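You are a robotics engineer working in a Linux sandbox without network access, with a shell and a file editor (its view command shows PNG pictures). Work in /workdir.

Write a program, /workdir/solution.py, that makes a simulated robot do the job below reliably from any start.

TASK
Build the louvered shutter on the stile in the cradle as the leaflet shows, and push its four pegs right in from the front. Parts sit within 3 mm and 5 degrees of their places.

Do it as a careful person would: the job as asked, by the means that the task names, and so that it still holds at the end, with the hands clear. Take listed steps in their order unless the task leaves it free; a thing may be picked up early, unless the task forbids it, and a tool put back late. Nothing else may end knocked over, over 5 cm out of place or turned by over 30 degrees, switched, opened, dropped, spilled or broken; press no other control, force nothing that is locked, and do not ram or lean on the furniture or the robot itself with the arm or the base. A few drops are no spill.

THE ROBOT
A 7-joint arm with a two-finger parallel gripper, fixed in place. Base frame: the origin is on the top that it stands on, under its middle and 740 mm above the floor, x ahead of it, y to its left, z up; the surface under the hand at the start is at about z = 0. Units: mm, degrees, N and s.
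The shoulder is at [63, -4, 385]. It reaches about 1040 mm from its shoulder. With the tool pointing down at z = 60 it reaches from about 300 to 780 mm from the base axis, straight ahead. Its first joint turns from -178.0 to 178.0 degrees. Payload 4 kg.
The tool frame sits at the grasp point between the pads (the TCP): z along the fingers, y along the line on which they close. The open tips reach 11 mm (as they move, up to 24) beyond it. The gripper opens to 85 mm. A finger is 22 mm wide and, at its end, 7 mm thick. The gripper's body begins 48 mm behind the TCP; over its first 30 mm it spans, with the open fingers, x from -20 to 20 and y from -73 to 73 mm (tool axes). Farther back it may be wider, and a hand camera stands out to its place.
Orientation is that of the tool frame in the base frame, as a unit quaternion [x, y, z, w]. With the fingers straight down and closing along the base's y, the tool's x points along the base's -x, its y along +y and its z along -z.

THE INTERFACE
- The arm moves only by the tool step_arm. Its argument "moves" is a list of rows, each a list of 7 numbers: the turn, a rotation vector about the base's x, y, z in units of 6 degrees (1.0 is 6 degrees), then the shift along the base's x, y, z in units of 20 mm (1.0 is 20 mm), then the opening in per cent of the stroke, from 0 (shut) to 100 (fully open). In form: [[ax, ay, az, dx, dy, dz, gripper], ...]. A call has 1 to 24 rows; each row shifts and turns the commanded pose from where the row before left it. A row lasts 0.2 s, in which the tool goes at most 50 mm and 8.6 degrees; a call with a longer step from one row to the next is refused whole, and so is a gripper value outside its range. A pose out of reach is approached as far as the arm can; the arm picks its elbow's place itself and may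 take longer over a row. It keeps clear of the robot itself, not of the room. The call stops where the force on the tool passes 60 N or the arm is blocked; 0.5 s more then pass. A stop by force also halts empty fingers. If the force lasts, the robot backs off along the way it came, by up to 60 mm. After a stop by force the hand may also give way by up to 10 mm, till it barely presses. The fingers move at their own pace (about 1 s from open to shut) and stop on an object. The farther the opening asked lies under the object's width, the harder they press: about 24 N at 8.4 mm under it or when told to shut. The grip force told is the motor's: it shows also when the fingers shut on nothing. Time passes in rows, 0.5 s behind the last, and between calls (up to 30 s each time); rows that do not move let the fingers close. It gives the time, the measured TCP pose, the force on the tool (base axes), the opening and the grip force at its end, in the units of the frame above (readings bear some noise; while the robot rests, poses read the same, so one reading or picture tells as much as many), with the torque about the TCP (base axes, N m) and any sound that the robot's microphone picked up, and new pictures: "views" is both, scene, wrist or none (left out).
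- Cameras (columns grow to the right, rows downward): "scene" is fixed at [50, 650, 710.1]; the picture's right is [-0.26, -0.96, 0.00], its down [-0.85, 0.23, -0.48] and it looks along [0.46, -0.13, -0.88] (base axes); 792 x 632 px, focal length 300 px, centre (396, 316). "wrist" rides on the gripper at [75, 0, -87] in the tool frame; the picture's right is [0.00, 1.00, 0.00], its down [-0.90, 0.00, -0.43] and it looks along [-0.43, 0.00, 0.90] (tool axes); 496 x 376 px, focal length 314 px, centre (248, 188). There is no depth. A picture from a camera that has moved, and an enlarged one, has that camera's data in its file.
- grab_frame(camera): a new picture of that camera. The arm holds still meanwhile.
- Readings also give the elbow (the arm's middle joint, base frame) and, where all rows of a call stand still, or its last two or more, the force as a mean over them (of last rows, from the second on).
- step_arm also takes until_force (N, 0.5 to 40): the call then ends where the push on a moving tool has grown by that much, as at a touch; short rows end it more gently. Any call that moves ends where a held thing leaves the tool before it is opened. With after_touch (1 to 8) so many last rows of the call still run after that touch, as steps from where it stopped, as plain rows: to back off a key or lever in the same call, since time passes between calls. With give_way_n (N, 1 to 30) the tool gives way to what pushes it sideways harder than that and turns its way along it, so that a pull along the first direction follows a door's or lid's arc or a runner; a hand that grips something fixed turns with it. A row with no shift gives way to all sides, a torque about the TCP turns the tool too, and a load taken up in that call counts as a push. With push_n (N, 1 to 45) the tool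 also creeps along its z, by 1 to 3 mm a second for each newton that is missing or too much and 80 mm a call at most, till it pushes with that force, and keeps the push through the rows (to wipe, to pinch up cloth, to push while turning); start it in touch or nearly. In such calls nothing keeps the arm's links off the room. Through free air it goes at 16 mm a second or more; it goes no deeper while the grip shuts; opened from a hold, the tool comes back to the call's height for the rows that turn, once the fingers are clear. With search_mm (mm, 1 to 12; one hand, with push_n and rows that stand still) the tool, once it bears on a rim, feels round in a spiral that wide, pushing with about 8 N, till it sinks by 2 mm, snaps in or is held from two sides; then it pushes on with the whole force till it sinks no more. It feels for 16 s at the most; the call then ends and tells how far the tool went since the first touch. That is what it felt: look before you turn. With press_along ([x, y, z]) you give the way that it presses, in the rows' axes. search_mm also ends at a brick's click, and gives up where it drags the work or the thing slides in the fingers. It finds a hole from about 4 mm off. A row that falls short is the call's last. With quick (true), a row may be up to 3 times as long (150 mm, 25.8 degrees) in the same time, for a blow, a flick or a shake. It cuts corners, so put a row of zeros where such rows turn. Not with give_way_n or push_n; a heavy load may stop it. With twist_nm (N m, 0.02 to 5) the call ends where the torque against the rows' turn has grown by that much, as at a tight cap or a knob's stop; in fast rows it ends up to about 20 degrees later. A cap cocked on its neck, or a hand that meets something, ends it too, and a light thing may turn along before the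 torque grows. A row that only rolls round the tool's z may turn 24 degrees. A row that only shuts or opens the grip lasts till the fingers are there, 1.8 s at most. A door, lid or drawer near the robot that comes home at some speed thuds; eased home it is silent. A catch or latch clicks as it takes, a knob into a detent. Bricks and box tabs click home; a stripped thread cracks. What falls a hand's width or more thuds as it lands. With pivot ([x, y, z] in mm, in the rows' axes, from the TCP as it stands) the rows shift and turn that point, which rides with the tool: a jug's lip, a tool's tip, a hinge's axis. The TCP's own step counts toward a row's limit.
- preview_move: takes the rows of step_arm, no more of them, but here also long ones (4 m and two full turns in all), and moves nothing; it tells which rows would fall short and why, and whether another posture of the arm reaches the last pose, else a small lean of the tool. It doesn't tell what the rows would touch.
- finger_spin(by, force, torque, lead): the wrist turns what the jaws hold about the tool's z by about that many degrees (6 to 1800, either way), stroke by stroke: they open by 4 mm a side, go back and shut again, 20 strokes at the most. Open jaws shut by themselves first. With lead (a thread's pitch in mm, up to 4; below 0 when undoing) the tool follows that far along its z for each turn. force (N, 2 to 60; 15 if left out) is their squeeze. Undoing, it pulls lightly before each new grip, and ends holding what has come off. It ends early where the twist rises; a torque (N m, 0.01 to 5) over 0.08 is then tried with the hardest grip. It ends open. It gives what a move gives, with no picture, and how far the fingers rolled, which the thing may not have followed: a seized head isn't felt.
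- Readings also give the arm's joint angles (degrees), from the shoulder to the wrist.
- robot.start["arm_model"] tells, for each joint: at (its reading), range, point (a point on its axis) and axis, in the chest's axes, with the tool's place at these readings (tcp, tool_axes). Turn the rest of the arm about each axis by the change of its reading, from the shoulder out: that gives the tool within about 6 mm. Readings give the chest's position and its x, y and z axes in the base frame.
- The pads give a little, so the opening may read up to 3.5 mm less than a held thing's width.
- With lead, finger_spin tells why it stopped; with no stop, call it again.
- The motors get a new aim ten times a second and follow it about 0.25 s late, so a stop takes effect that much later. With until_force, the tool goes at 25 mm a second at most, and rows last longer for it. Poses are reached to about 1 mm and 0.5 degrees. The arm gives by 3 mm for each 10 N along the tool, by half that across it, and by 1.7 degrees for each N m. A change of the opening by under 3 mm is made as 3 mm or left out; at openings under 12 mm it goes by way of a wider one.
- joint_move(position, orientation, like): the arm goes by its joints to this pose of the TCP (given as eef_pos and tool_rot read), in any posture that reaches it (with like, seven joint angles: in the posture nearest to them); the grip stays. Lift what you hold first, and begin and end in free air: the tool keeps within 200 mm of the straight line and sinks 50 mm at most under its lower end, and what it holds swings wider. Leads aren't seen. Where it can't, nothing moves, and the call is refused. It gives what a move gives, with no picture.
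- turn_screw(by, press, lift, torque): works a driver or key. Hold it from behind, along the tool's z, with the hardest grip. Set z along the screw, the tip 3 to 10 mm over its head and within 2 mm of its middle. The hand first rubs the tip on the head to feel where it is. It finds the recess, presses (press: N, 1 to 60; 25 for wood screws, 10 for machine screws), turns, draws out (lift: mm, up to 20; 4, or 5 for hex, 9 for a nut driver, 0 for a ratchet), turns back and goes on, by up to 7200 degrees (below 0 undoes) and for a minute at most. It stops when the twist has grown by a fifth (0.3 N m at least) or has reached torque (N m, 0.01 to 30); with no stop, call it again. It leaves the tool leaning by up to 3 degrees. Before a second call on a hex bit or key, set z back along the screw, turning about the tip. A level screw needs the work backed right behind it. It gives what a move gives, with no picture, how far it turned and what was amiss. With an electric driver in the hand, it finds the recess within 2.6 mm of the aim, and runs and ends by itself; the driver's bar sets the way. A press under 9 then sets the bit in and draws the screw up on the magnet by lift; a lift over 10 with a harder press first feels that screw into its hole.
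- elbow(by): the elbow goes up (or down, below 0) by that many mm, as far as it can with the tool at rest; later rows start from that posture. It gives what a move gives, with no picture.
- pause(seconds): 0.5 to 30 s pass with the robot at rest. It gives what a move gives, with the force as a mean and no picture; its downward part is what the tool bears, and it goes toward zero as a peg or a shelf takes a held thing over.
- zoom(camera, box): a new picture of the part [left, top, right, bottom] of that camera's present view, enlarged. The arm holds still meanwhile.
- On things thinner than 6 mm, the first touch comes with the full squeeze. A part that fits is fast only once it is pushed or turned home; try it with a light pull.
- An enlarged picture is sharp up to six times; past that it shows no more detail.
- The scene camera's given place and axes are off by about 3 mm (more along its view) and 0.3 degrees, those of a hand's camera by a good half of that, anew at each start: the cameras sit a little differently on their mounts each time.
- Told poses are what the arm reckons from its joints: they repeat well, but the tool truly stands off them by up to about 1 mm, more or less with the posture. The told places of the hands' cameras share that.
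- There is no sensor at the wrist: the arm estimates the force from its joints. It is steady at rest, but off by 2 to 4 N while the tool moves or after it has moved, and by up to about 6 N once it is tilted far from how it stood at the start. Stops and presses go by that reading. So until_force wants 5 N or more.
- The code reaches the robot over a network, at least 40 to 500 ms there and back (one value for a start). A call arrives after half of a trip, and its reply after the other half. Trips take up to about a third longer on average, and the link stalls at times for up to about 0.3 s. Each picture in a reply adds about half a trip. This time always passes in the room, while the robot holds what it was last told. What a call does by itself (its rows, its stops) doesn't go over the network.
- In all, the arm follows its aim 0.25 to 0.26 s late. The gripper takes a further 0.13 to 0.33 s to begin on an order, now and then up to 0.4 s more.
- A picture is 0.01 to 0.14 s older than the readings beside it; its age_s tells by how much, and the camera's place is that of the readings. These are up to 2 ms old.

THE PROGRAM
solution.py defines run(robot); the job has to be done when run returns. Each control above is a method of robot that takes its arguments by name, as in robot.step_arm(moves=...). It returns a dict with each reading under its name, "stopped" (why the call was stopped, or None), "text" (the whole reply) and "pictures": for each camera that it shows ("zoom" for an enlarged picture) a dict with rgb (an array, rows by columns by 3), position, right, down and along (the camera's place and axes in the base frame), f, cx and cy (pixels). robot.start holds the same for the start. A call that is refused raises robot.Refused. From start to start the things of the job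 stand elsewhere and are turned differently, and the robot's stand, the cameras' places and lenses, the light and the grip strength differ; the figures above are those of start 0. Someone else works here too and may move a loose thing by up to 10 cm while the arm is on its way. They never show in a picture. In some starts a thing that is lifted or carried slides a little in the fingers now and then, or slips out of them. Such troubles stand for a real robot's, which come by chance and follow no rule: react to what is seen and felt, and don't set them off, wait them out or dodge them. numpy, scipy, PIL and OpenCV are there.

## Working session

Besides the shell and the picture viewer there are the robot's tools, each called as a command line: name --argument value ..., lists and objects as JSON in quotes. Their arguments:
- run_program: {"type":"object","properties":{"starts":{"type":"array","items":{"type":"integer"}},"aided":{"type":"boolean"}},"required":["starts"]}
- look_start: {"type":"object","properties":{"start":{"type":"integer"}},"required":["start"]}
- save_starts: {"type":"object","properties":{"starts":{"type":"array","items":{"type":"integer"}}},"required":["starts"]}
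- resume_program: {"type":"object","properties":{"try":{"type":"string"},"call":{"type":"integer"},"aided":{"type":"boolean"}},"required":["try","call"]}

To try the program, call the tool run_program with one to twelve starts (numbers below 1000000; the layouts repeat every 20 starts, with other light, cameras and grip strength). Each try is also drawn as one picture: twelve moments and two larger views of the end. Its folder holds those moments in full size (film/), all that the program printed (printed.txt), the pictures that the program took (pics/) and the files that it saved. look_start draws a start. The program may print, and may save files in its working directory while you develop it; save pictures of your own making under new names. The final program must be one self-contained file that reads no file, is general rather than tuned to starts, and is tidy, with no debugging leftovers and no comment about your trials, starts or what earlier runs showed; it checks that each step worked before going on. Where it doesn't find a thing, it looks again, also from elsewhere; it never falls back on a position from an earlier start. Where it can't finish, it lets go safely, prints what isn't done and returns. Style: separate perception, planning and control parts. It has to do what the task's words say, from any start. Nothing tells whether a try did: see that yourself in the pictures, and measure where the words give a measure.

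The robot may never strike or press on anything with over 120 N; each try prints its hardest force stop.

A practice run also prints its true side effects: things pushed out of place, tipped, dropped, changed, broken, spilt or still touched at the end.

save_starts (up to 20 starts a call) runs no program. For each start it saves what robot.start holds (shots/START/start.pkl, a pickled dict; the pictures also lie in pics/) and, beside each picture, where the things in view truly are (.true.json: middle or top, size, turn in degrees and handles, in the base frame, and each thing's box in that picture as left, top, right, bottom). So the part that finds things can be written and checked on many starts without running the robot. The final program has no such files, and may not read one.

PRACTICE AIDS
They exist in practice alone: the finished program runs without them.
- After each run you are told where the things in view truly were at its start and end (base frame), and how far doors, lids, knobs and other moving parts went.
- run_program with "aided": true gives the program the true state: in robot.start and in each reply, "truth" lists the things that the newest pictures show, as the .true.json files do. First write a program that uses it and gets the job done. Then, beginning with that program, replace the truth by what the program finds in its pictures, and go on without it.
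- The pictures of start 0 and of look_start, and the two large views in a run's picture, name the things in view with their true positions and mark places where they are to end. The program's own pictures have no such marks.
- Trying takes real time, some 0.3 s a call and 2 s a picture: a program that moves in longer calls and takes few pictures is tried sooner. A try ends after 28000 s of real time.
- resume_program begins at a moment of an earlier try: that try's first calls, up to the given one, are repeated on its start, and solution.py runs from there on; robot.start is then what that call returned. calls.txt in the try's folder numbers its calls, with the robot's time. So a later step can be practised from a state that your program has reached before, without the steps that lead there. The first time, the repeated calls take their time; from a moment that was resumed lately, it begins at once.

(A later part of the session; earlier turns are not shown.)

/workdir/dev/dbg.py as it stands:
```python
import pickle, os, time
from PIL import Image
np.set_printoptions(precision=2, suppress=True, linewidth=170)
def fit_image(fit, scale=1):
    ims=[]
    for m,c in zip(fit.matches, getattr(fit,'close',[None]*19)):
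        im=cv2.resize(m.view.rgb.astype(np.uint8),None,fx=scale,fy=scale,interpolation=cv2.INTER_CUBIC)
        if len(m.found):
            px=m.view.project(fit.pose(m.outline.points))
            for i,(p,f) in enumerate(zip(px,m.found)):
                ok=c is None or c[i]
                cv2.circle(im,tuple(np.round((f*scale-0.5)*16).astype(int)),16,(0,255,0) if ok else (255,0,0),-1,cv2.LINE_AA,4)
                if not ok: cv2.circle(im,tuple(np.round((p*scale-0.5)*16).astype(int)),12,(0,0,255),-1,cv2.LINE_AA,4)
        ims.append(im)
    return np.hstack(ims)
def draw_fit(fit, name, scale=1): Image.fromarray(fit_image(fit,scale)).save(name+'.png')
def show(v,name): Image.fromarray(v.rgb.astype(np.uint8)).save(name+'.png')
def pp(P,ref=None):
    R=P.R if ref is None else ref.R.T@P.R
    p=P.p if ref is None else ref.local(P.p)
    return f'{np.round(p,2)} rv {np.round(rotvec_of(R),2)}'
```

```bash
cd /workdir; sed -n '/^class Planner/,$p' src/k_kin.py; grep -l "passed its limit" runs/0[345]*/log.txt | tr '\n' ' '
```

```text
class Planner:
    """Checks poses against the world, and finds viewpoints."""

    LINK_RADIUS = 50.0

    def __init__(self, kinematics, world):
        self.kinematics, self.world = kinematics, world

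    def hand_clearance(self, pose, opening, obstacles, held=None):
        """The least distance of the hand, and of a part held in it, from the obstacles."""
        return (obstacles + STAND).near(pose.p, 260).distance(pose(laden_skin(opening, held))).min()

    def link_clearance(self, joints, obstacles):
        elbow, wrist, tcp, _ = (values[0] for values in self.kinematics.forward(joints))
        links = (self.kinematics.shoulder, elbow), (elbow, wrist), (wrist, (wrist + tcp) / 2)
        points = np.vstack([np.linspace(start, end, 9) for start, end in links])
        return obstacles.distance(points).min() - self.LINK_RADIUS

    def cost(self, pose, opening, obstacles, margin, near=None, held=None):
        """How awkward the pose is for the arm; infinite if out of reach or too near something."""
        joints, cost = self.kinematics.posture(pose, near)
        if joints is None or self.link_clearance(joints, obstacles) < 15:
            return np.inf
        return cost if self.hand_clearance(pose, opening, obstacles, held) >= margin else np.inf

    def viewpoints(self, points, distance, joints, opening, yaws=(0, 30, -30, 60, -60, 90, -90),
                   leans=(20, 5, -10, 35, 50), unlike=()):
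        """Poses from which the hand camera sees these points from about that far, best first.

        The camera keeps away from the places that it is to be `unlike`.
        """
        target, obstacles = points.mean(axis=0), self.world.solid(*self.world.loose)
        sight = np.array([-sin(20), 0, cos(20)])
        choices = []
        for yaw, lean in itertools.product(yaws, leans):
            axes = leaning(turn(yaw * EZ) @ self.kinematics.outward(target), lean)
            pose = Pose(target - axes @ (LENS.p + distance * sight), axes)
            eye = pose(LENS.p)
            hidden = (obstacles.grown(-1) + STAND).hides(eye, points).mean()
            sameness = sum(ramp(angle_between(eye - target, place - target), 50, 5) for place in unlike)
            cost = self.cost(pose, opening, self.world.solid(), 20, joints)
            choices.append((cost + abs(lean - 20) / 25 + 4 * hidden + 6 * sameness, pose))
        return [pose for cost, pose in sorted(choices, key=lambda choice: choice[0]) if np.isfinite(cost)]


class Trip:
    """The way of the hand to a goal: straight up, across by its joints, and straight down.

    A held part is kept low, over the table and away from the shutter, in case it slips. It is given
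    room to droop in the fingers, beside the shutter and above the layer in which a moved part may
    lie unseen. A tight margin adds to the risk of a route.
    """

    MARGINS = ((22.0, 2, 0.0), (22.0, 1, 6.0), (12.0, 1, 14.0), (12.0, 0, 24.0))  # Room, droops, added risk.
    LOOSE_LAYER = 36.0
    LEVELS = (0, 64, 85, 115, 150, 195, 245, 300, 360, 430)
    LANE_ENDS, LANE_YS, WIDE = 290.0, (-135.0, -175.0), 460.0

    def __init__(self, planner, start, joints, goal, opening, held):
        self.planner, self.kinematics, self.world = planner, planner.kinematics, planner.world
        self.opening, self.held, self.skin = opening, held, laden_skin(opening, held)
        self.start, self.first = start, joints
        self.goal, self.last = goal, self.kinematics.posture(goal, joints)[0]
        if self.last is None:
            raise Setback("a pose is out of reach")
        droop = 0.0 if held is None else 0.45 * np.linalg.norm(held.pose.p)
        self.load = np.empty((0, 3)) if held is None else held.pose(held.kind.skin)
        self.obstacles, self.shutter = self.world.solid(), self.world.shutter()
        self.layer = TABLE.at(Pose((self.LOOSE_LAYER + droop) * EZ))
        self.droop = np.array([0, 0, droop if droop > 15 else 0])
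        self.rooms = [self._clearances(pose) - 2 for pose in (start, goal)]

    def stations(self):
        """Poses with their joint angles along the safest route, from the top of the rise to that of the descent."""
        least, best = np.inf, None
        for level in self.LEVELS:
            ends = zip((self.start, self.goal), (self.first, self.last), self.rooms)
            tops = [self._raised(*end, level) for end in ends]
            routes = [self._route(*tops, lane) for lane in self._lanes()] if all(tops) else []
            routes = sorted(filter(None, routes), key=lambda route: route[0])
            if routes and routes[0][0] >= least:
                break
            for risk, stations, steps in routes:
                risk += self._tightness(steps, least - risk)
                if risk < least:
                    least, best = risk, stations
        if best is None:
            raise Setback("no clear route")
        return best

    def _lanes(self):
        """Lists of places for a held part to pass: none, in front of the cradle, or wide of the robot."""
        if self.held is None:
            return [[]]
        stile, ends = self.world.stile, [pose(self.held.pose.p) for pose in (self.start, self.goal)]
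        xs = [np.clip(stile.local(end)[0], -self.LANE_ENDS, self.LANE_ENDS) for end in ends]
        pairs = [[stile([x, y, 0]) for x in xs] for y in self.LANE_YS]
        pairs += [[self.kinematics.shoulder + self.WIDE * self.kinematics.outward(end) for end in ends]]
        return [[]] + [lane for pair in pairs for lane in (pair[:1], pair[1:], pair)]

    def _raised(self, pose, joints, room, level):
        """A pose above a level, with its joints, to which a clear line leads up from an end of the trip; or None.

        It lies in, out or aside, and leans outward, as the arm's reach and the things nearby demand.
        """
        if level - pose(self.skin)[:, 2].min() < 1:
            return pose, joints
        out = self.kinematics.outward(pose.p)
        across, needed = np.cross(out, EZ), room.clip(max=6 + self.droop)
        for lean, aside, shift in itertools.product((0, 20), (0, 70, -70), (0, -40, 40, -80, 80, -130)):
            raised = pose.turned(lean * across).shifted(shift * out + aside * across)
            raised = raised.shifted((level - raised(self.skin)[:, 2].min()) * EZ)
            if self.kinematics.posture(raised)[0] is not None:
                top = self.kinematics.nearest(raised, joints)
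                if top is not None and all(self._clear(step, top, needed) for step in straight(pose, raised)):
                    return raised, top
        return None

    def _between(self, up, over, lane):
        """Stations between two others, near enough to each other for the hand to keep to its line."""
        change = over[1] - up[1]
        count = (np.abs(change) / [70, 60, 90, 70, 90, 80, 400 if self.held is None else 110]).max()
        if self.held is None:
            shares = np.linspace(0, 1, int(count) + 2)[1:-1]
            _, _, places, axes = self.kinematics.forward(up[1] + np.append(shares, 0)[:, None] * change)
            return [(Pose(*place), up[1] + share * change) for *place, share in zip(places, axes, shares)]
        corners = np.array([up[0](self.held.pose.p), *lane, over[0](self.held.pose.p)]) * [1, 1, 0]
        marks = np.append(0, np.cumsum(np.linalg.norm(np.diff(corners, axis=0), axis=1) + 1))
        count, marks = max(count, marks[-1] / 330), marks / marks[-1]
        shares = np.concatenate([np.linspace(*pair, int(count * (pair[1] - pair[0])) + 2)[1:]
                                 for pair in zip(marks, marks[1:])])[:-1]
        stations = []
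        for share in shares:
            _, _, (place,), (axes,) = self.kinematics.forward(up[1] + share * change)
            pose = Pose(place, axes)
            spot = np.array([np.interp(share, marks, values) for values in corners.T])
            level = np.interp(share, (0, 1), [end(self.skin)[:, 2].min() for end, _ in (up, over)])
            rise = level - pose(self.skin)[:, 2].min()
            pose = pose.shifted((spot - pose(self.held.pose.p)) * [1, 1, 0] + rise * EZ)
            stations.append((pose, self.kinematics.nearest(pose, up[1] + share * change)))
        return stations

    def _clearances(self, pose):
        """The room round the laden hand, that above the loose layer, and that between the load and the shutter."""
        rooms = [self.planner.hand_clearance(pose, self.opening, zone, self.held)
                 for zone in (self.obstacles, self.layer)]
        return np.append(rooms, self.shutter.distance(pose(self.load)).min(initial=1e3))

    def _room(self, pose):
        """The clearances that can be asked for at a pose, given what there is at the ends of the trip."""
        return np.minimum(*(room + 0.15 * np.linalg.norm(pose.p - end.p)
                            for end, room in zip((self.start, self.goal), self.rooms)))

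    def _clear(self, pose, joints, needed):
        return (self.planner.link_clearance(joints, self.obstacles) >= min(needed[0], 10)
                and np.all(self._clearances(pose) >= needed))

    def _tightness(self, steps, limit):
        """The risk that goes with the widest margin kept at all steps; infinite if none is, or if over the limit."""
        margins = [(room + droops * self.droop, risk) for room, droops, risk in self.MARGINS if risk < limit]
        for pose, joints in steps[::-1]:
            while margins and not self._clear(pose, joints, self._room(pose).clip(max=margins[0][0])):
                margins.pop(0)
        return margins[0][1] if margins else np.inf

    def _route(self, up, over, lane):
        """The risk, the stations and the steps of the route by a lane, or None if it is out of reach."""
        stations = [up, *self._between(up, over, lane), over]
        if any(joints is None for _, joints in stations):
            return None
        steps = [step for (_, first), (_, last) in zip(stations, stations[1:])
                 for step in self.kinematics.sweep(first, last)][:-1]
        poses = straight(self.start, up[0]) + [pose for pose, _ in steps] + straight(self.goal, over[0])
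        return self._risk(poses) + 3 * len(stations), stations, steps

    def _risk(self, poses):
        """How badly the held part might land, summed over the poses."""
        if self.held is None:
            return 0.0
        middles = np.array([pose(self.held.pose.p) for pose in poses])
        x, y, _ = self.world.stile.local(middles).T
        over_shutter = ramp(np.abs(x), 290, 215) * ramp(y, -120, -50)
        return np.sum(middles[:, 2] / 150 + 2 * over_shutter + 8 * ramp(self.world.overhang(middles), -25, 50))


runs/037_start56/log.txt runs/054_start107/log.txt 
```

```bash
cd /workdir; ls; cat dev/build.sh; wc -l src/*.py
```

```text
dev
pics
runs
shots
solution.py
src
start0
tmp
#!/bin/bash
# usage: build.sh final | build.sh 'python lines'
cd /workdir
if [ "$1" = final ]; then cat src/*.py > solution.py; else (cat src/*.py dev/dbg.py; echo "$PRE"; cat dev/hook.py; echo "$1"; shift; for f in "$@"; do cat $f; done) > solution.py; fi
python3 -c "exec(compile(open('/workdir/solution.py').read(),'solution.py','exec'))"
   229 src/a_base.py
   208 src/b_parts.py
   455 src/c_view.py
   377 src/k_kin.py
   426 src/l_grips.py
   170 src/m_arm.py
   160 src/n_look.py
   159 src/p_hand.py
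   287 src/r_job.py
  2471 total
```

```bash
cd /workdir; grep -n "def drag" -A48 src/p_hand.py; grep -n "def fit_stile_on" -A45 src/r_job.py
```

```text
75:    def drag(self, part):
76-        """Draws a part over the table with the shut fingertips. False if there is no way to."""
77-        arm, plan = self.arm, self.handling.drag(part)
78-        if plan is None:
79-            return False
80-        touch, shift = plan
81-        self.handling.failures.append(touch)
82-        arm.travel(touch.shifted(50 * EZ), 0)
83-        arm.move(touch.shifted(14 * EZ))
84-        arm.feel(touch.shifted(-min(10, part.pose.p[2]) * EZ))
85-        pressed = arm.aim.shifted(-2.5 * EZ)
86-        arm.move(pressed)
87-        arm.move(pressed.shifted(shift), step=3, until_force=20)
88-        part.pose = part.pose.shifted((arm.aim.p - pressed.p) * [1, 1, 0])
89-        arm.move(arm.aim.shifted(55 * EZ))
90-        return True
91-
92-    def take(self, pick):
93-        """Looks at the part from just above, grips it and lifts it. False if it lies too differently for that."""
94-        arm, part, grip = self.arm, pick.part, pick.grip
95-        obstacles = self.world.solid(part)
96-        self.handling.failures.append(pick.tool)
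97-        views = self.lookout.view_ends(part) if part.kind is UPPER_STILE else []
98-        reaches = (20.0, 10.0, 5.0, 3.0) if views else (6.0, 3.0, 1.5, 0.7)
99-        arm.travel(pick.hover, grip.opening)
100-        fit = fit_lying(views + [arm.view()], part.kind, pick.stance, obstacles, reaches)
101-        if fit.support < 0.55 or fit.end_support < 0.25:
102-            self.world.lose(part)
103-            raise Setback(f"the {part.kind.name} is not where it was")
104-        part.pose = fit.pose
105-        pick = self.handling.pick(part, fit.pose, grip, obstacles)
106-        if not np.isfinite(pick.cost):
107-            return False
108-        if np.linalg.norm(pick.hover.p - arm.aim.p) > 3:
109-            arm.move(pick.hover)
110-        self.world.lose(part)
111-        if arm.feel(pick.tool) > 3:
112-            raise Setback(f"something is in the way of the fingers at the {part.kind.name}")
113-        if not grip.width - 5 < arm.set_opening(0) < grip.width + 4:
114-            arm.set_opening(grip.opening)
115-            raise Setback(f"the fingers missed the {part.kind.name}")
116-        arm.held = Part(part.kind, grip.closed.inverse().shifted(arm.pose.local(pick.tool.p) * [1, 0, 1]))
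117-        arm.grip, arm.held_width = grip, arm.width
118-        self.handling.failures.pop()
119-        arm.move(*self.handling.way_out(pick, arm.held), step=15)
120-        return True
121-
122-    def check_hold(self, view):
123-        """Finds how the part sits in the fingers now. False if the picture doesn't tell."""
138:    def fit_stile_on(self, seat):
139-        """Feels along the shutter until both tenons go in. False if the slats then keep the stile from its seat."""
140-        arm, stile = self.arm, self.world.stile
141-        for shift in (0, 2.5, -2.5, 5, -5, 8, -8):
142-            left = self.lower_stile(seat.shifted(shift * stile.x))
143-            if left < 23:
144-                arm.held.pose = arm.held.pose.shifted(-shift * stile.x @ arm.pose.R)
145-                return left == 0
146-        raise Setback("the upper stile does not go over the tenons")
147-
148-    def set_upper_stile(self):
149-        if self.arm.held is None or self.arm.held.kind is SLAT:
150-            self.secure_slats()
151-        seats = stile_seats(self.world.stile)
152-        seat = seats[self.fetch_for(UPPER_STILE, STILE_GRIPS, seats, self.handling.rail_sightings)]
153-        for side in (-1, 1, -1):
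154-            seen = self.sight_rails(seat)
155-            self.comb(seen, side, 7.5)
156-            self.comb(seen, -side, 0.0)
157-            if self.fit_stile_on(seen):
158-                return self.let_go(seats[0])
159-        raise Setback("the upper stile does not go over the slats")
160-
161-    def slide_peg_in(self, stile, mortise):
162-        """Slides the held peg into a hole of a stile, as far as it goes with a light push.
163-
164-        The shutter's top sways back under that push, which lifts the upper holes a little.
165-        """
166-        arm, seat = self.arm, peg_seat(stile, mortise)
167-        rise, least = (1.5, -9.0) if stile.kind is UPPER_STILE else (0.0, -6.0)
168-        for attempt, offset in enumerate(([0, 0, 0], [0, 0, 0.8], [0, 0.8, 0], [0, -0.8, 0], [0, 0, -0.8])):
169-            standoff = arm.holding_at(seat.shifted(-52 * seat.x))
170-            arm.move(standoff) if attempt else arm.travel(standoff)
171-            seen = self.sight(stile, seat(PEG.half[0] * EX), 25)
172-            seat = peg_seat(Part(stile.kind, seen), mortise)
173-            aim = seat @ Pose(offset)
174-            arm.move(arm.holding_at(aim.shifted(-35 * seat.x)), step=8)
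175-            home = arm.steered(arm.holding_at(aim))
176-            short = self.handling.peg_release(seat, arm.held.pose.inverse())
177-            arm.move(home.shifted(-31 * seat.x + 0.3 * rise * EZ))
178-            arm.feel(home.shifted(-17 * seat.x + rise * EZ), step=2.5, force=14)
179-            arm.feel(home.shifted(-short * seat.x + 0.5 * rise * EZ), step=2.5, force=14)
180-            if seat.local(arm.carried.pose.p)[0] > min(least, -short - 2):
181-                return seat
182-            arm.move(home.shifted(-35 * seat.x), step=8)
183-        raise Setback("the peg does not go in")
```

```bash
cd /workdir; grep -n -i "force" runs/054_start107/calls.txt | grep -i "stop\|60" | head; grep -n "def drag" -A50 src/l_grips.py; sed -n 1,170p src/m_arm.py
```

```text
409:    def drag(self, part):
410-        """A pose of the fingertips on a part, and a shift that takes it to where it can be gripped, or None."""
411-        kind, obstacles = part.kind, self.world.solid(part)
412-        level = on_table(kind, Pose(part.pose.p, turn(bearing(part.pose.x) * EZ)) @ quarter_turns(-part.side))
413-        grips = TURNING_GRIPS[kind] if part.side else PLAIN_GRIPS[kind]
414-        touches, least, plan = self._touches(part, obstacles)[:40], np.inf, None
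415-        for shift in self._free_shifts(part, obstacles) if touches else ():
416-            effort = np.linalg.norm(shift) / 150
417-            if effort + 1 > least:
418-                break
419-            moved = level.shifted(shift) if part.side else settled(kind, level.shifted(shift), obstacles)
420-            picks = self.picks([Part(kind, moved)], grips, [part])
421-            path = [*np.linspace(shift, 0 * shift, 5)[:-1], shift + 50 * EZ]
422-            for _, tool in touches if picks and picks[0].cost + effort < least else ():
423-                if all(np.isfinite(self.planner.cost(tool.shifted(step), 0, obstacles, 1.5)) for step in path):
424-                    least, plan = picks[0].cost + effort, (tool, shift)
425-                    break
426-        return plan
# =============================================================================
# Control
# =============================================================================


class Arm:
    """The robot, with a record of the pose and the opening last asked of it and of what it holds."""

    STROKE = 85.0

    def __init__(self, robot, planner):
        self.robot, self.planner = robot, planner
        self.reading = robot.start
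        self.aim = self.pose
        self.opening = self.STROKE
        self.mount, self.lens_offsets = Pose(), []
        self.held, self.grip, self.held_width = None, None, 0.0
        self.first_view = View(robot.start["pictures"]["wrist"])
        self.camera = self.pose.inverse() @ self.first_view.told

    @property
    def pose(self):
        return Pose(self.reading["eef_pos"], Rotation.from_quat(self.reading["tool_rot"]).as_matrix())

    @property
    def joints(self):
        return np.array(self.reading["joint angles"], float)

    @property
    def force(self):
        return np.array(self.reading["ft_force"], float)

    @property
    def width(self):
        return self.reading["width"]

    def _row(self, start, end):
        row = [*rotvec_of(end.R @ start.R.T) / 6, *(end.p - start.p) / 20, 100 * self.opening / self.STROKE]
        return [float(value) for value in row]

    def _aim_after(self, stop, poses):
        """Where the robot's commanded pose is after a call through these poses."""
        if not stop:
            return poses[-1]
        row = re.search(r"row (\d+).*row's line", stop)
        if row is None:
            return self.pose
        start, end = poses[int(row[1]) - 1], poses[int(row[1])]
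        line = end.p - start.p
        return start.toward(end, (self.pose.p - start.p) @ line / max(line @ line, 1e-6))

    def _note(self, reading, poses):
        """Takes in the reply to a move through the poses. False if the robot stopped on the way."""
        self.reading = reading
        self.aim = self._aim_after(reading["stopped"], poses)
        if self.held and (self.width < self.held_width - 6 or "left the tool" in (reading["stopped"] or "")):
            self._test_grip()
        return not reading["stopped"]

    def _test_grip(self):
        """Gives the fingers time to shut, which tells whether the part is gone, twisted, or held as before."""
        part, former = self.carried, self.held_width
        self.reading = self.robot.step_arm(moves=[self._row(self.aim, self.aim)] * 8)
        if self.width < 2.5:
            self.held = None
            self.planner.world.lose(part)
            raise Setback(f"the {part.kind.name} slipped out of the fingers")
        if self.width < former - 6:
            self.held_width = self.width
            raise Setback(f"the {part.kind.name} has twisted in the fingers")

    def follow(self, poses, **options):
        """One row to each pose in turn. False if the robot stopped on the way."""
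        for first in range(0, len(poses), 24):
            batch = [self.aim, *poses[first:first + 24]]
            rows = [self._row(*pair) for pair in zip(batch, batch[1:])]
            if not self._note(self.robot.step_arm(moves=rows, **options), batch):
                return False
        return True

    def move(self, *poses, step=30.0, spin=7.5, **options):
        """Along straight lines through the poses. False if the robot stopped on the way."""
        stops = [self.aim, *poses]
        return self.follow([pose for pair in zip(stops, stops[1:]) for pose in straight(*pair, step, spin)], **options)

    def steered(self, goal):
        """The pose to ask for in order to reach the goal, given how the arm now lags behind its aim."""
        pose = self.pose
        return Pose(goal.p + self.aim.p - pose.p, self.aim.R @ pose.R.T @ goal.R)

    def _change_posture(self, pose, joints):
        """By the joints to a pose. False if the robot stopped on the way, None if it refused to go."""
        try:
            reading = self.robot.joint_move(position=pose.p.tolist(), like=joints.tolist(),
                                            orientation=Rotation.from_matrix(pose.R).as_quat().tolist())
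        except self.robot.Refused:
            return None
        return self._note(reading, [self.aim, pose])

    def _swing(self, pose, joints):
        """Along the way of an even turn of all joints to a pose. False if the robot stopped on the way."""
        arrived = self._change_posture(pose, joints)
        if arrived is None:
            return self.move(*(step for step, _ in self.planner.kinematics.sweep(self.joints, joints)[:-1]), pose)
        return arrived

    def unwind(self):
        """Takes the arm to its easiest posture for the present pose, if its shoulder has got far from that."""
        joints = self.planner.kinematics.posture(self.aim)[0]
        if joints is not None and np.abs(joints - self.joints)[:3].max() > 80:
            self._change_posture(self.aim, joints)

    def travel(self, goal, opening=None):
        """To the goal by a clear route, the fingers going to the opening meanwhile."""
        start, regrip = self.aim, opening is not None and abs(opening - self.opening) > 1
        gap = max(self.width, opening) if regrip else self.width
        (top, _), *stations = Trip(self.planner, start, self.joints, goal, gap, self.held).stations()
        self.opening = opening if regrip else self.opening
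        arrived = (top is start or self.move(top, step=45)) and all(self._swing(*station) for station in stations)
        if arrived and (self.aim is not goal or (regrip and top is start)):
            arrived = self.move(goal, step=45)
        if arrived and np.linalg.norm(self.pose.p - goal.p) > 3:
            arrived = self.move(goal)
        if not arrived or np.linalg.norm(self.pose.p - goal.p) > 5:
            raise Setback("the arm fell short of its goal")

    def feel(self, goal, step=5.0, force=10.0):
        """Slowly in a straight line until something is in the way. Returns how far the tool fell short."""
        way, end = unit(goal.p - self.aim.p), goal.p + self.pose.p - self.aim.p
        for _ in range(4):
            start = self.pose
            if self.move(goal, step=step, until_force=force) or (self.pose.p - start.p) @ way < 0.7:
                break
        return (end - self.pose.p) @ way

    def set_opening(self, opening):
        self.opening = opening
        self.follow([self.aim])
        return self.width

    def release(self, slack):
        """Opens the fingers a little, and returns the part that they held, at its present pose."""
        part, self.held = self.carried, None
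        self.set_opening(max(self.held_width, self.grip.width) + slack)
        return part

    @property
    def carried(self):
        """The held part in the base frame."""
        return Part(self.held.kind, self.pose @ self.held.pose)

    def holding_at(self, pose):
        """The tool's pose when the held part is at this one."""
        return pose @ self.held.pose.inverse()

    def view(self, points=None):
        """A picture from the hand camera, enlarged round the points if there are any.

        The camera's told place is shifted by its mean offset from where the tool's readings put it.
        """
        if points is None:
            picture = self.robot.grab_frame(camera="wrist")["pictures"]["wrist"]
        else:
            box = self.first_view.box_round(points, self.pose @ self.camera @ self.mount)
            picture = self.robot.zoom(camera="wrist", box=box)["pictures"]["zoom"]
        self.lens_offsets.append(self.pose(LENS.p) - picture["position"])
        position = picture["position"] + np.mean(self.lens_offsets, axis=0)
        return View({**picture, "position": position}, self.mount, hand_solid(self.width).at(self.pose))
```

```bash
cd /workdir; ls runs/054_start107 | head -20; grep -n -i "stop" runs/054_start107/log.txt | cut -c1-220 | head -40
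```

```text
calls.txt
ck_checkingthepegs.pkl
ck_end.pkl
ck_fail243.pkl
ck_fail368.pkl
ck_fail453.pkl
ck_fail49.pkl
ck_fail535.pkl
ck_fail851.pkl
ck_peg1.pkl
ck_peg2.pkl
ck_peg3.pkl
ck_peg4.pkl
ck_rail1.pkl
ck_rail2.pkl
ck_slat1.pkl
ck_slat10.pkl
ck_slat2.pkl
ck_slat3.pkl
ck_slat4.pkl
17:[48 115] STOP stopped in row 4: the held thing left the tool; the commanded pose is now the measured one F [-1.0, 1.0, -1.1]
18:[49 116] STOP stopped in row 1: the held thing left the tool; the commanded pose is now the measured one F [-1.1, 1.1, -1.0]
87:[214 446] STOP stopped in row 4: the force on the tool changed by as much as was asked; the commanded pose now lies on the row's line, as far along as the tool got F [0.2, 0.7, 1.5]
102:[242 498] STOP the held thing left the tool; the commanded pose is now the measured one F [0.4, 1.2, -0.2]
152:[367 757] STOP the held thing left the tool; the commanded pose is now the measured one F [1.7, 0.0, 0.6]
186:[452 940] STOP the held thing left the tool; the commanded pose is now the measured one F [1.4, -0.9, 0.2]
219:[534 1113] STOP stopped in row 3: the held thing left the tool; the commanded pose is now the measured one F [-1.0, 0.9, -1.3]
237:[581 1233] STOP stopped in row 5: the force on the tool passed its limit at 60 N (the readings are from after the stop); the commanded pose is now the measured one F [0.2, 0.8, 0.4]
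243:[595 1272] STOP stopped in row 12: the force on the tool changed by as much as was asked; the commanded pose now lies on the row's line, as far along as the tool got F [0.7, 1.4, 0.7]
249:[609 1313] STOP stopped in row 22: the force on the tool passed its limit at 60 N (the readings are from after the stop); the commanded pose is now the measured one F [1.4, 0.7, 2.3]
255:[623 1350] STOP stopped in row 4: the force on the tool passed its limit at 60 N (the readings are from after the stop); the commanded pose is now the measured one F [0.8, 2.1, 1.2]
261:[637 1390] STOP stopped in row 17: the force on the tool changed by as much as was asked; the commanded pose now lies on the row's line, as far along as the tool got F [0.6, 2.2, 1.4]
297:[709 1552] STOP stopped in row 12: the force on the tool changed by as much as was asked; the commanded pose now lies on the row's line, as far along as the tool got F [1.0, 0.8, 1.0]
298:[710 1554] STOP stopped in row 2: the force on the tool changed by as much as was asked; the commanded pose now lies on the row's line, as far along as the tool got F [1.0, 1.5, 1.8]
```

```bash
cd /workdir; sed -n 228,280p runs/054_start107/log.txt | cut -c1-260; sed -n 570,585p runs/054_start107/calls.txt | cut -c1-300; grep -n "def _touches" -A22 src/l_grips.py; grep -l "drag" runs/05[0-4]_start*/log.txt
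```

```text
[567 1205] fit held slat [ 0.72  0.17 -0.25] rv [-0.07  0.49  0.1 ] sup 0.98 end 1.00 n 97
[569 1207] fit held slat [-0.88 -0.04  0.22] rv [-0.2  -0.44  0.1 ] sup 1.00 end 1.00 n 70
[569 1207] fit built lower stile [-0.29 -1.03  0.21] rv [-0.   -0.   -0.02] sup 0.97 end 1.00 n 87
[572 1212] feel 0.3 err [ 0.5 -0.1 -0.3] F [2.  0.  1.8] T [0.01, 0.1, 0.19]
[573 1214] opening 37.0 -> 36.8 grip 0.0
[575 1215] ===== slat 10
[575 1215] turnplan slat 0 None
[575 1215] dragplan slat (array([334.,  33.,  30.]), array([ 0.,  0., -1.]), array([   0., -125.,    0.]))
[579 1230] feel 3.0 err [-0.2  0.   2.3] F [0.5 1.  7.2] T [-0.22, 0.2, 0.29]
[581 1233] STOP stopped in row 5: the force on the tool passed its limit at 60 N (the readings are from after the stop); the commanded pose is now the measured one F [0.2, 0.8, 0.4]
[589 1250] fit lying slat [-0.09  0.   -0.09] rv [-0.32 -0.17 -0.02] sup 0.88 end 0.93 n 285
[589 1250] stray slat [334.  28.   3.] 3 ('[334.09  29.96   3.  ] rv [ 0.    0.   90.98]', array([-0.02,  1.  ,  0.  ]), array([0., 0., 1.]))
[589 1250] turnplan slat 0 None
[589 1250] dragplan slat (array([334.,  30.,  30.]), array([ 0.,  0., -1.]), array([   0., -150.,    0.]))
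[593 1268] feel 2.7 err [ 0.5 -0.2  2.3] F [ 1.3 -0.1  7.2] T [-0.2, 0.13, 0.18]
[595 1272] STOP stopped in row 12: the force on the tool changed by as much as was asked; the commanded pose now lies on the row's line, as far along as the tool got F [0.7, 1.4, 0.7]
[603 1289] fit lying slat [0.19 0.03 0.23] rv [-0.18  0.27 -0.01] sup 0.85 end 0.80 n 279
[603 1289] stray slat [334.   2.   3.] 3 ('[333.81   4.21   3.  ] rv [  0.     0.   -89.46]', array([ 0.01, -1.  ,  0.  ]), array([0., 0., 1.]))
[603 1289] turnplan slat 0 None
[603 1289] dragplan slat (array([334.,   4.,  30.]), array([ 0.,  0., -1.]), array([   0., -100.,    0.]))
[607 1307] feel 3.2 err [ 0.1 -0.2  2.2] F [0.6 1.  6.6] T [0.0, 0.05, 0.36]
[609 1313] STOP stopped in row 22: the force on the tool passed its limit at 60 N (the readings are from after the stop); the commanded pose is now the measured one F [1.4, 0.7, 2.3]
[617 1330] fit lying slat [-0.07  0.01  0.08] rv [ 0.4  -0.1   0.02] sup 0.86 end 0.81 n 290
[617 1330] stray slat [334. -50.   3.] 3 ('[333.69 -43.05   3.  ] rv [  0.     0.   -89.17]', array([ 0.01, -1.  ,  0.  ]), array([0., 0., 1.]))
[617 1330] turnplan slat 0 None
[617 1330] dragplan slat (array([334., -43.,  30.]), array([ 0.,  0., -1.]), array([  0., -60.,   0.]))
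[621 1348] feel 2.5 err [ 0.  -0.2  2.2] F [0.6 2.1 7.8] T [-0.34, 0.12, 0.34]
[623 1350] STOP stopped in row 4: the force on the tool passed its limit at 60 N (the readings are from after the stop); the commanded pose is now the measured one F [0.8, 2.1, 1.2]
[631 1367] fit lying slat [ 0.45 -0.05 -0.15] rv [ 0.58  0.64 -0.08] sup 0.84 end 0.78 n 285
[631 1367] stray slat [333. -46.   3.] 3 ('[333.61 -43.98   3.  ] rv [  0.     0.   -88.99]', array([ 0.02, -1.  ,  0.  ]), array([0., 0., 1.]))
[631 1367] turnplan slat 0 None
[631 1367] dragplan slat (array([334., -44.,  30.]), array([ 0.,  0., -1.]), array([  0., -60.,   0.]))
[635 1385] feel 2.9 err [-0.   0.2  2.2] F [0.9 0.9 6.4] T [-0.06, 0.1, 0.3]
[637 1390] STOP stopped in row 17: the force on the tool changed by as much as was asked; the commanded pose now lies on the row's line, as far along as the tool got F [0.6, 2.2, 1.4]
[645 1408] fit lying slat [-0.11 -0.02  0.14] rv [-0.29 -0.16 -0.03] sup 0.90 end 0.96 n 317
[645 1408] stray slat [334. -87.   3.] 3 ('[333.28 -80.01   3.  ] rv [ 0.    0.   91.15]', array([-0.02,  1.  ,  0.  ]), array([0., 0., 1.]))
[649 1421] fit lying slat [0.59 0.17 0.  ] rv [0.   0.   0.04] sup 1.00 end 1.00 n 61
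[650 1424] feel -0.2 err [ 0.2  0.3 -0.4] F [0.9 0.2 0.3] T [-0.14, 0.06, 0.27]
[651 1426] opening 0 -> 32.0 grip 26.8
[657 1437] fit held slat [ 0.4  -0.45  0.37] rv [ 0.08  0.02 -0.15] sup 0.98 end 0.94 n 53
[657 1437] fit built upper stile [ 0.2  -0.6   0.05] rv [ 0.    0.   -0.02] sup 1.00 end 1.00 n 37
[659 1441] feel -0.2 err [ 0.  -0.2 -0.3] F [1.6 0.9 1.8] T [-0.11, 0.3, 0.27]
[660 1442] opening 40.0 -> 40.0 grip 0.1
[665 1456] fit lying slat [-0.56 -0.03  0.  ] rv [ 0.    0.   -0.03] sup 1.00 end 1.00 n 123
[666 1459] feel -0.1 err [ 0.3  0.2 -0.9] F [-1.4  1.4 -1.8] T [-0.01, 0.03, 0.16]
[667 1460] opening 0 -> 32.0 grip 25.7
[674 1476] fit held slat [ 0.28 -0.26 -0.16] rv [ 0.06 -0.15 -0.19] sup 0.92 end 0.97 n 93
[676 1478] fit held slat [0.48 0.22 0.1 ] rv [0.11 0.1  0.07] sup 1.00 end 1.00 n 70
[676 1478] fit built lower stile [-0.24 -1.37  0.55] rv [ 0.   -0.   -0.01] sup 0.84 end 1.00 n 26
[679 1484] feel 0.2 err [-0.1 -0.8 -0.3] F [ 0.6 -0.8  1.3] T [0.27, -0.12, 0.29]
[680 1485] opening 37.0 -> 36.8 grip 0.1
[682 1486] ===== upper stile
[685 1491] wood 1.0 seen 21
570 1228.9 s step_arm
571 1230.4 s step_arm
572 1231.3 s step_arm
573 1232.9 s step_arm
574 1234.0 s step_arm
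575 1236.7 s joint_move
576 1239.0 s step_arm
577 1239.2 s grab_frame
578 1243.1 s joint_move
579 1243.3 s grab_frame
580 1249.9 s joint_move
581 1250.1 s grab_frame
582 1263.2 s joint_move
583 1265.4 s step_arm
584 1266.5 s step_arm
585 1268.1 s step_arm
376:    def _touches(self, part, obstacles):
377-        """Poses in which the shut fingertips can press on top of a part, with their costs, easiest first.
378-
379-        A peg is best pressed on or near its shank, since its head tends to roll.
380-        """
381-        tips = np.array([[x, y, tip_reach(0)] for x in (-11, 11) for y in (-7, 7)])
382-        across, choices = np.cross(EZ, unit(part.pose.x * [1, 1, 0])) * part.kind.half[1] / 2, []
383-        shank = [(part.pose(19 * EX), -3), (part.pose(4.5 * EX), -1)] if part.kind is PEG else []
384-        for spot, doubt in shank + [(part.pose.p + side * across, abs(side)) for side in (0, 1, -1)]:
385-            spot[2] = part.solid.top_under(spot[None], 300.0)[0]
386-            for yaw, lean, roll in itertools.product(range(-75, 76, 15), (0, 15, 28, 45, 62), (0, 90, -90)):
387-                axes = leaning(turn(yaw * EZ) @ self.kinematics.outward(spot), lean) @ turn(roll * EZ)
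388-                heights = tips @ axes[2]
389-                tool = Pose(spot - axes @ tips[heights < heights.min() + 1].mean(axis=0), axes)
390-                if spot[2] > 1 and (lean < 30 or not roll) and (lean or not roll):
391-                    cost = max(self.planner.cost(tool.shifted(lift * EZ), 0, obstacles, 1.5) for lift in (0, 50))
392-                    choices.append((cost + lean / 40 + abs(roll) / 200 + doubt + self.penalty(tool), tool))
393-        return sorted((choice for choice in choices if np.isfinite(choice[0])), key=lambda choice: choice[0])
394-
395-    def _free_shifts(self, part, obstacles):
396-        """Level shifts that slide a part into nothing, shortest first."""
397-        points = part.pose(part.kind.skin)
398-        footprint = np.unique(points.round() * [1, 1, 0], axis=0) + (max(0, points[:, 2].min()) + 3) * EZ
runs/054_start105/log.txt
runs/054_start107/log.txt
runs/054_start96/log.txt
runs/054_start99/log.txt
```

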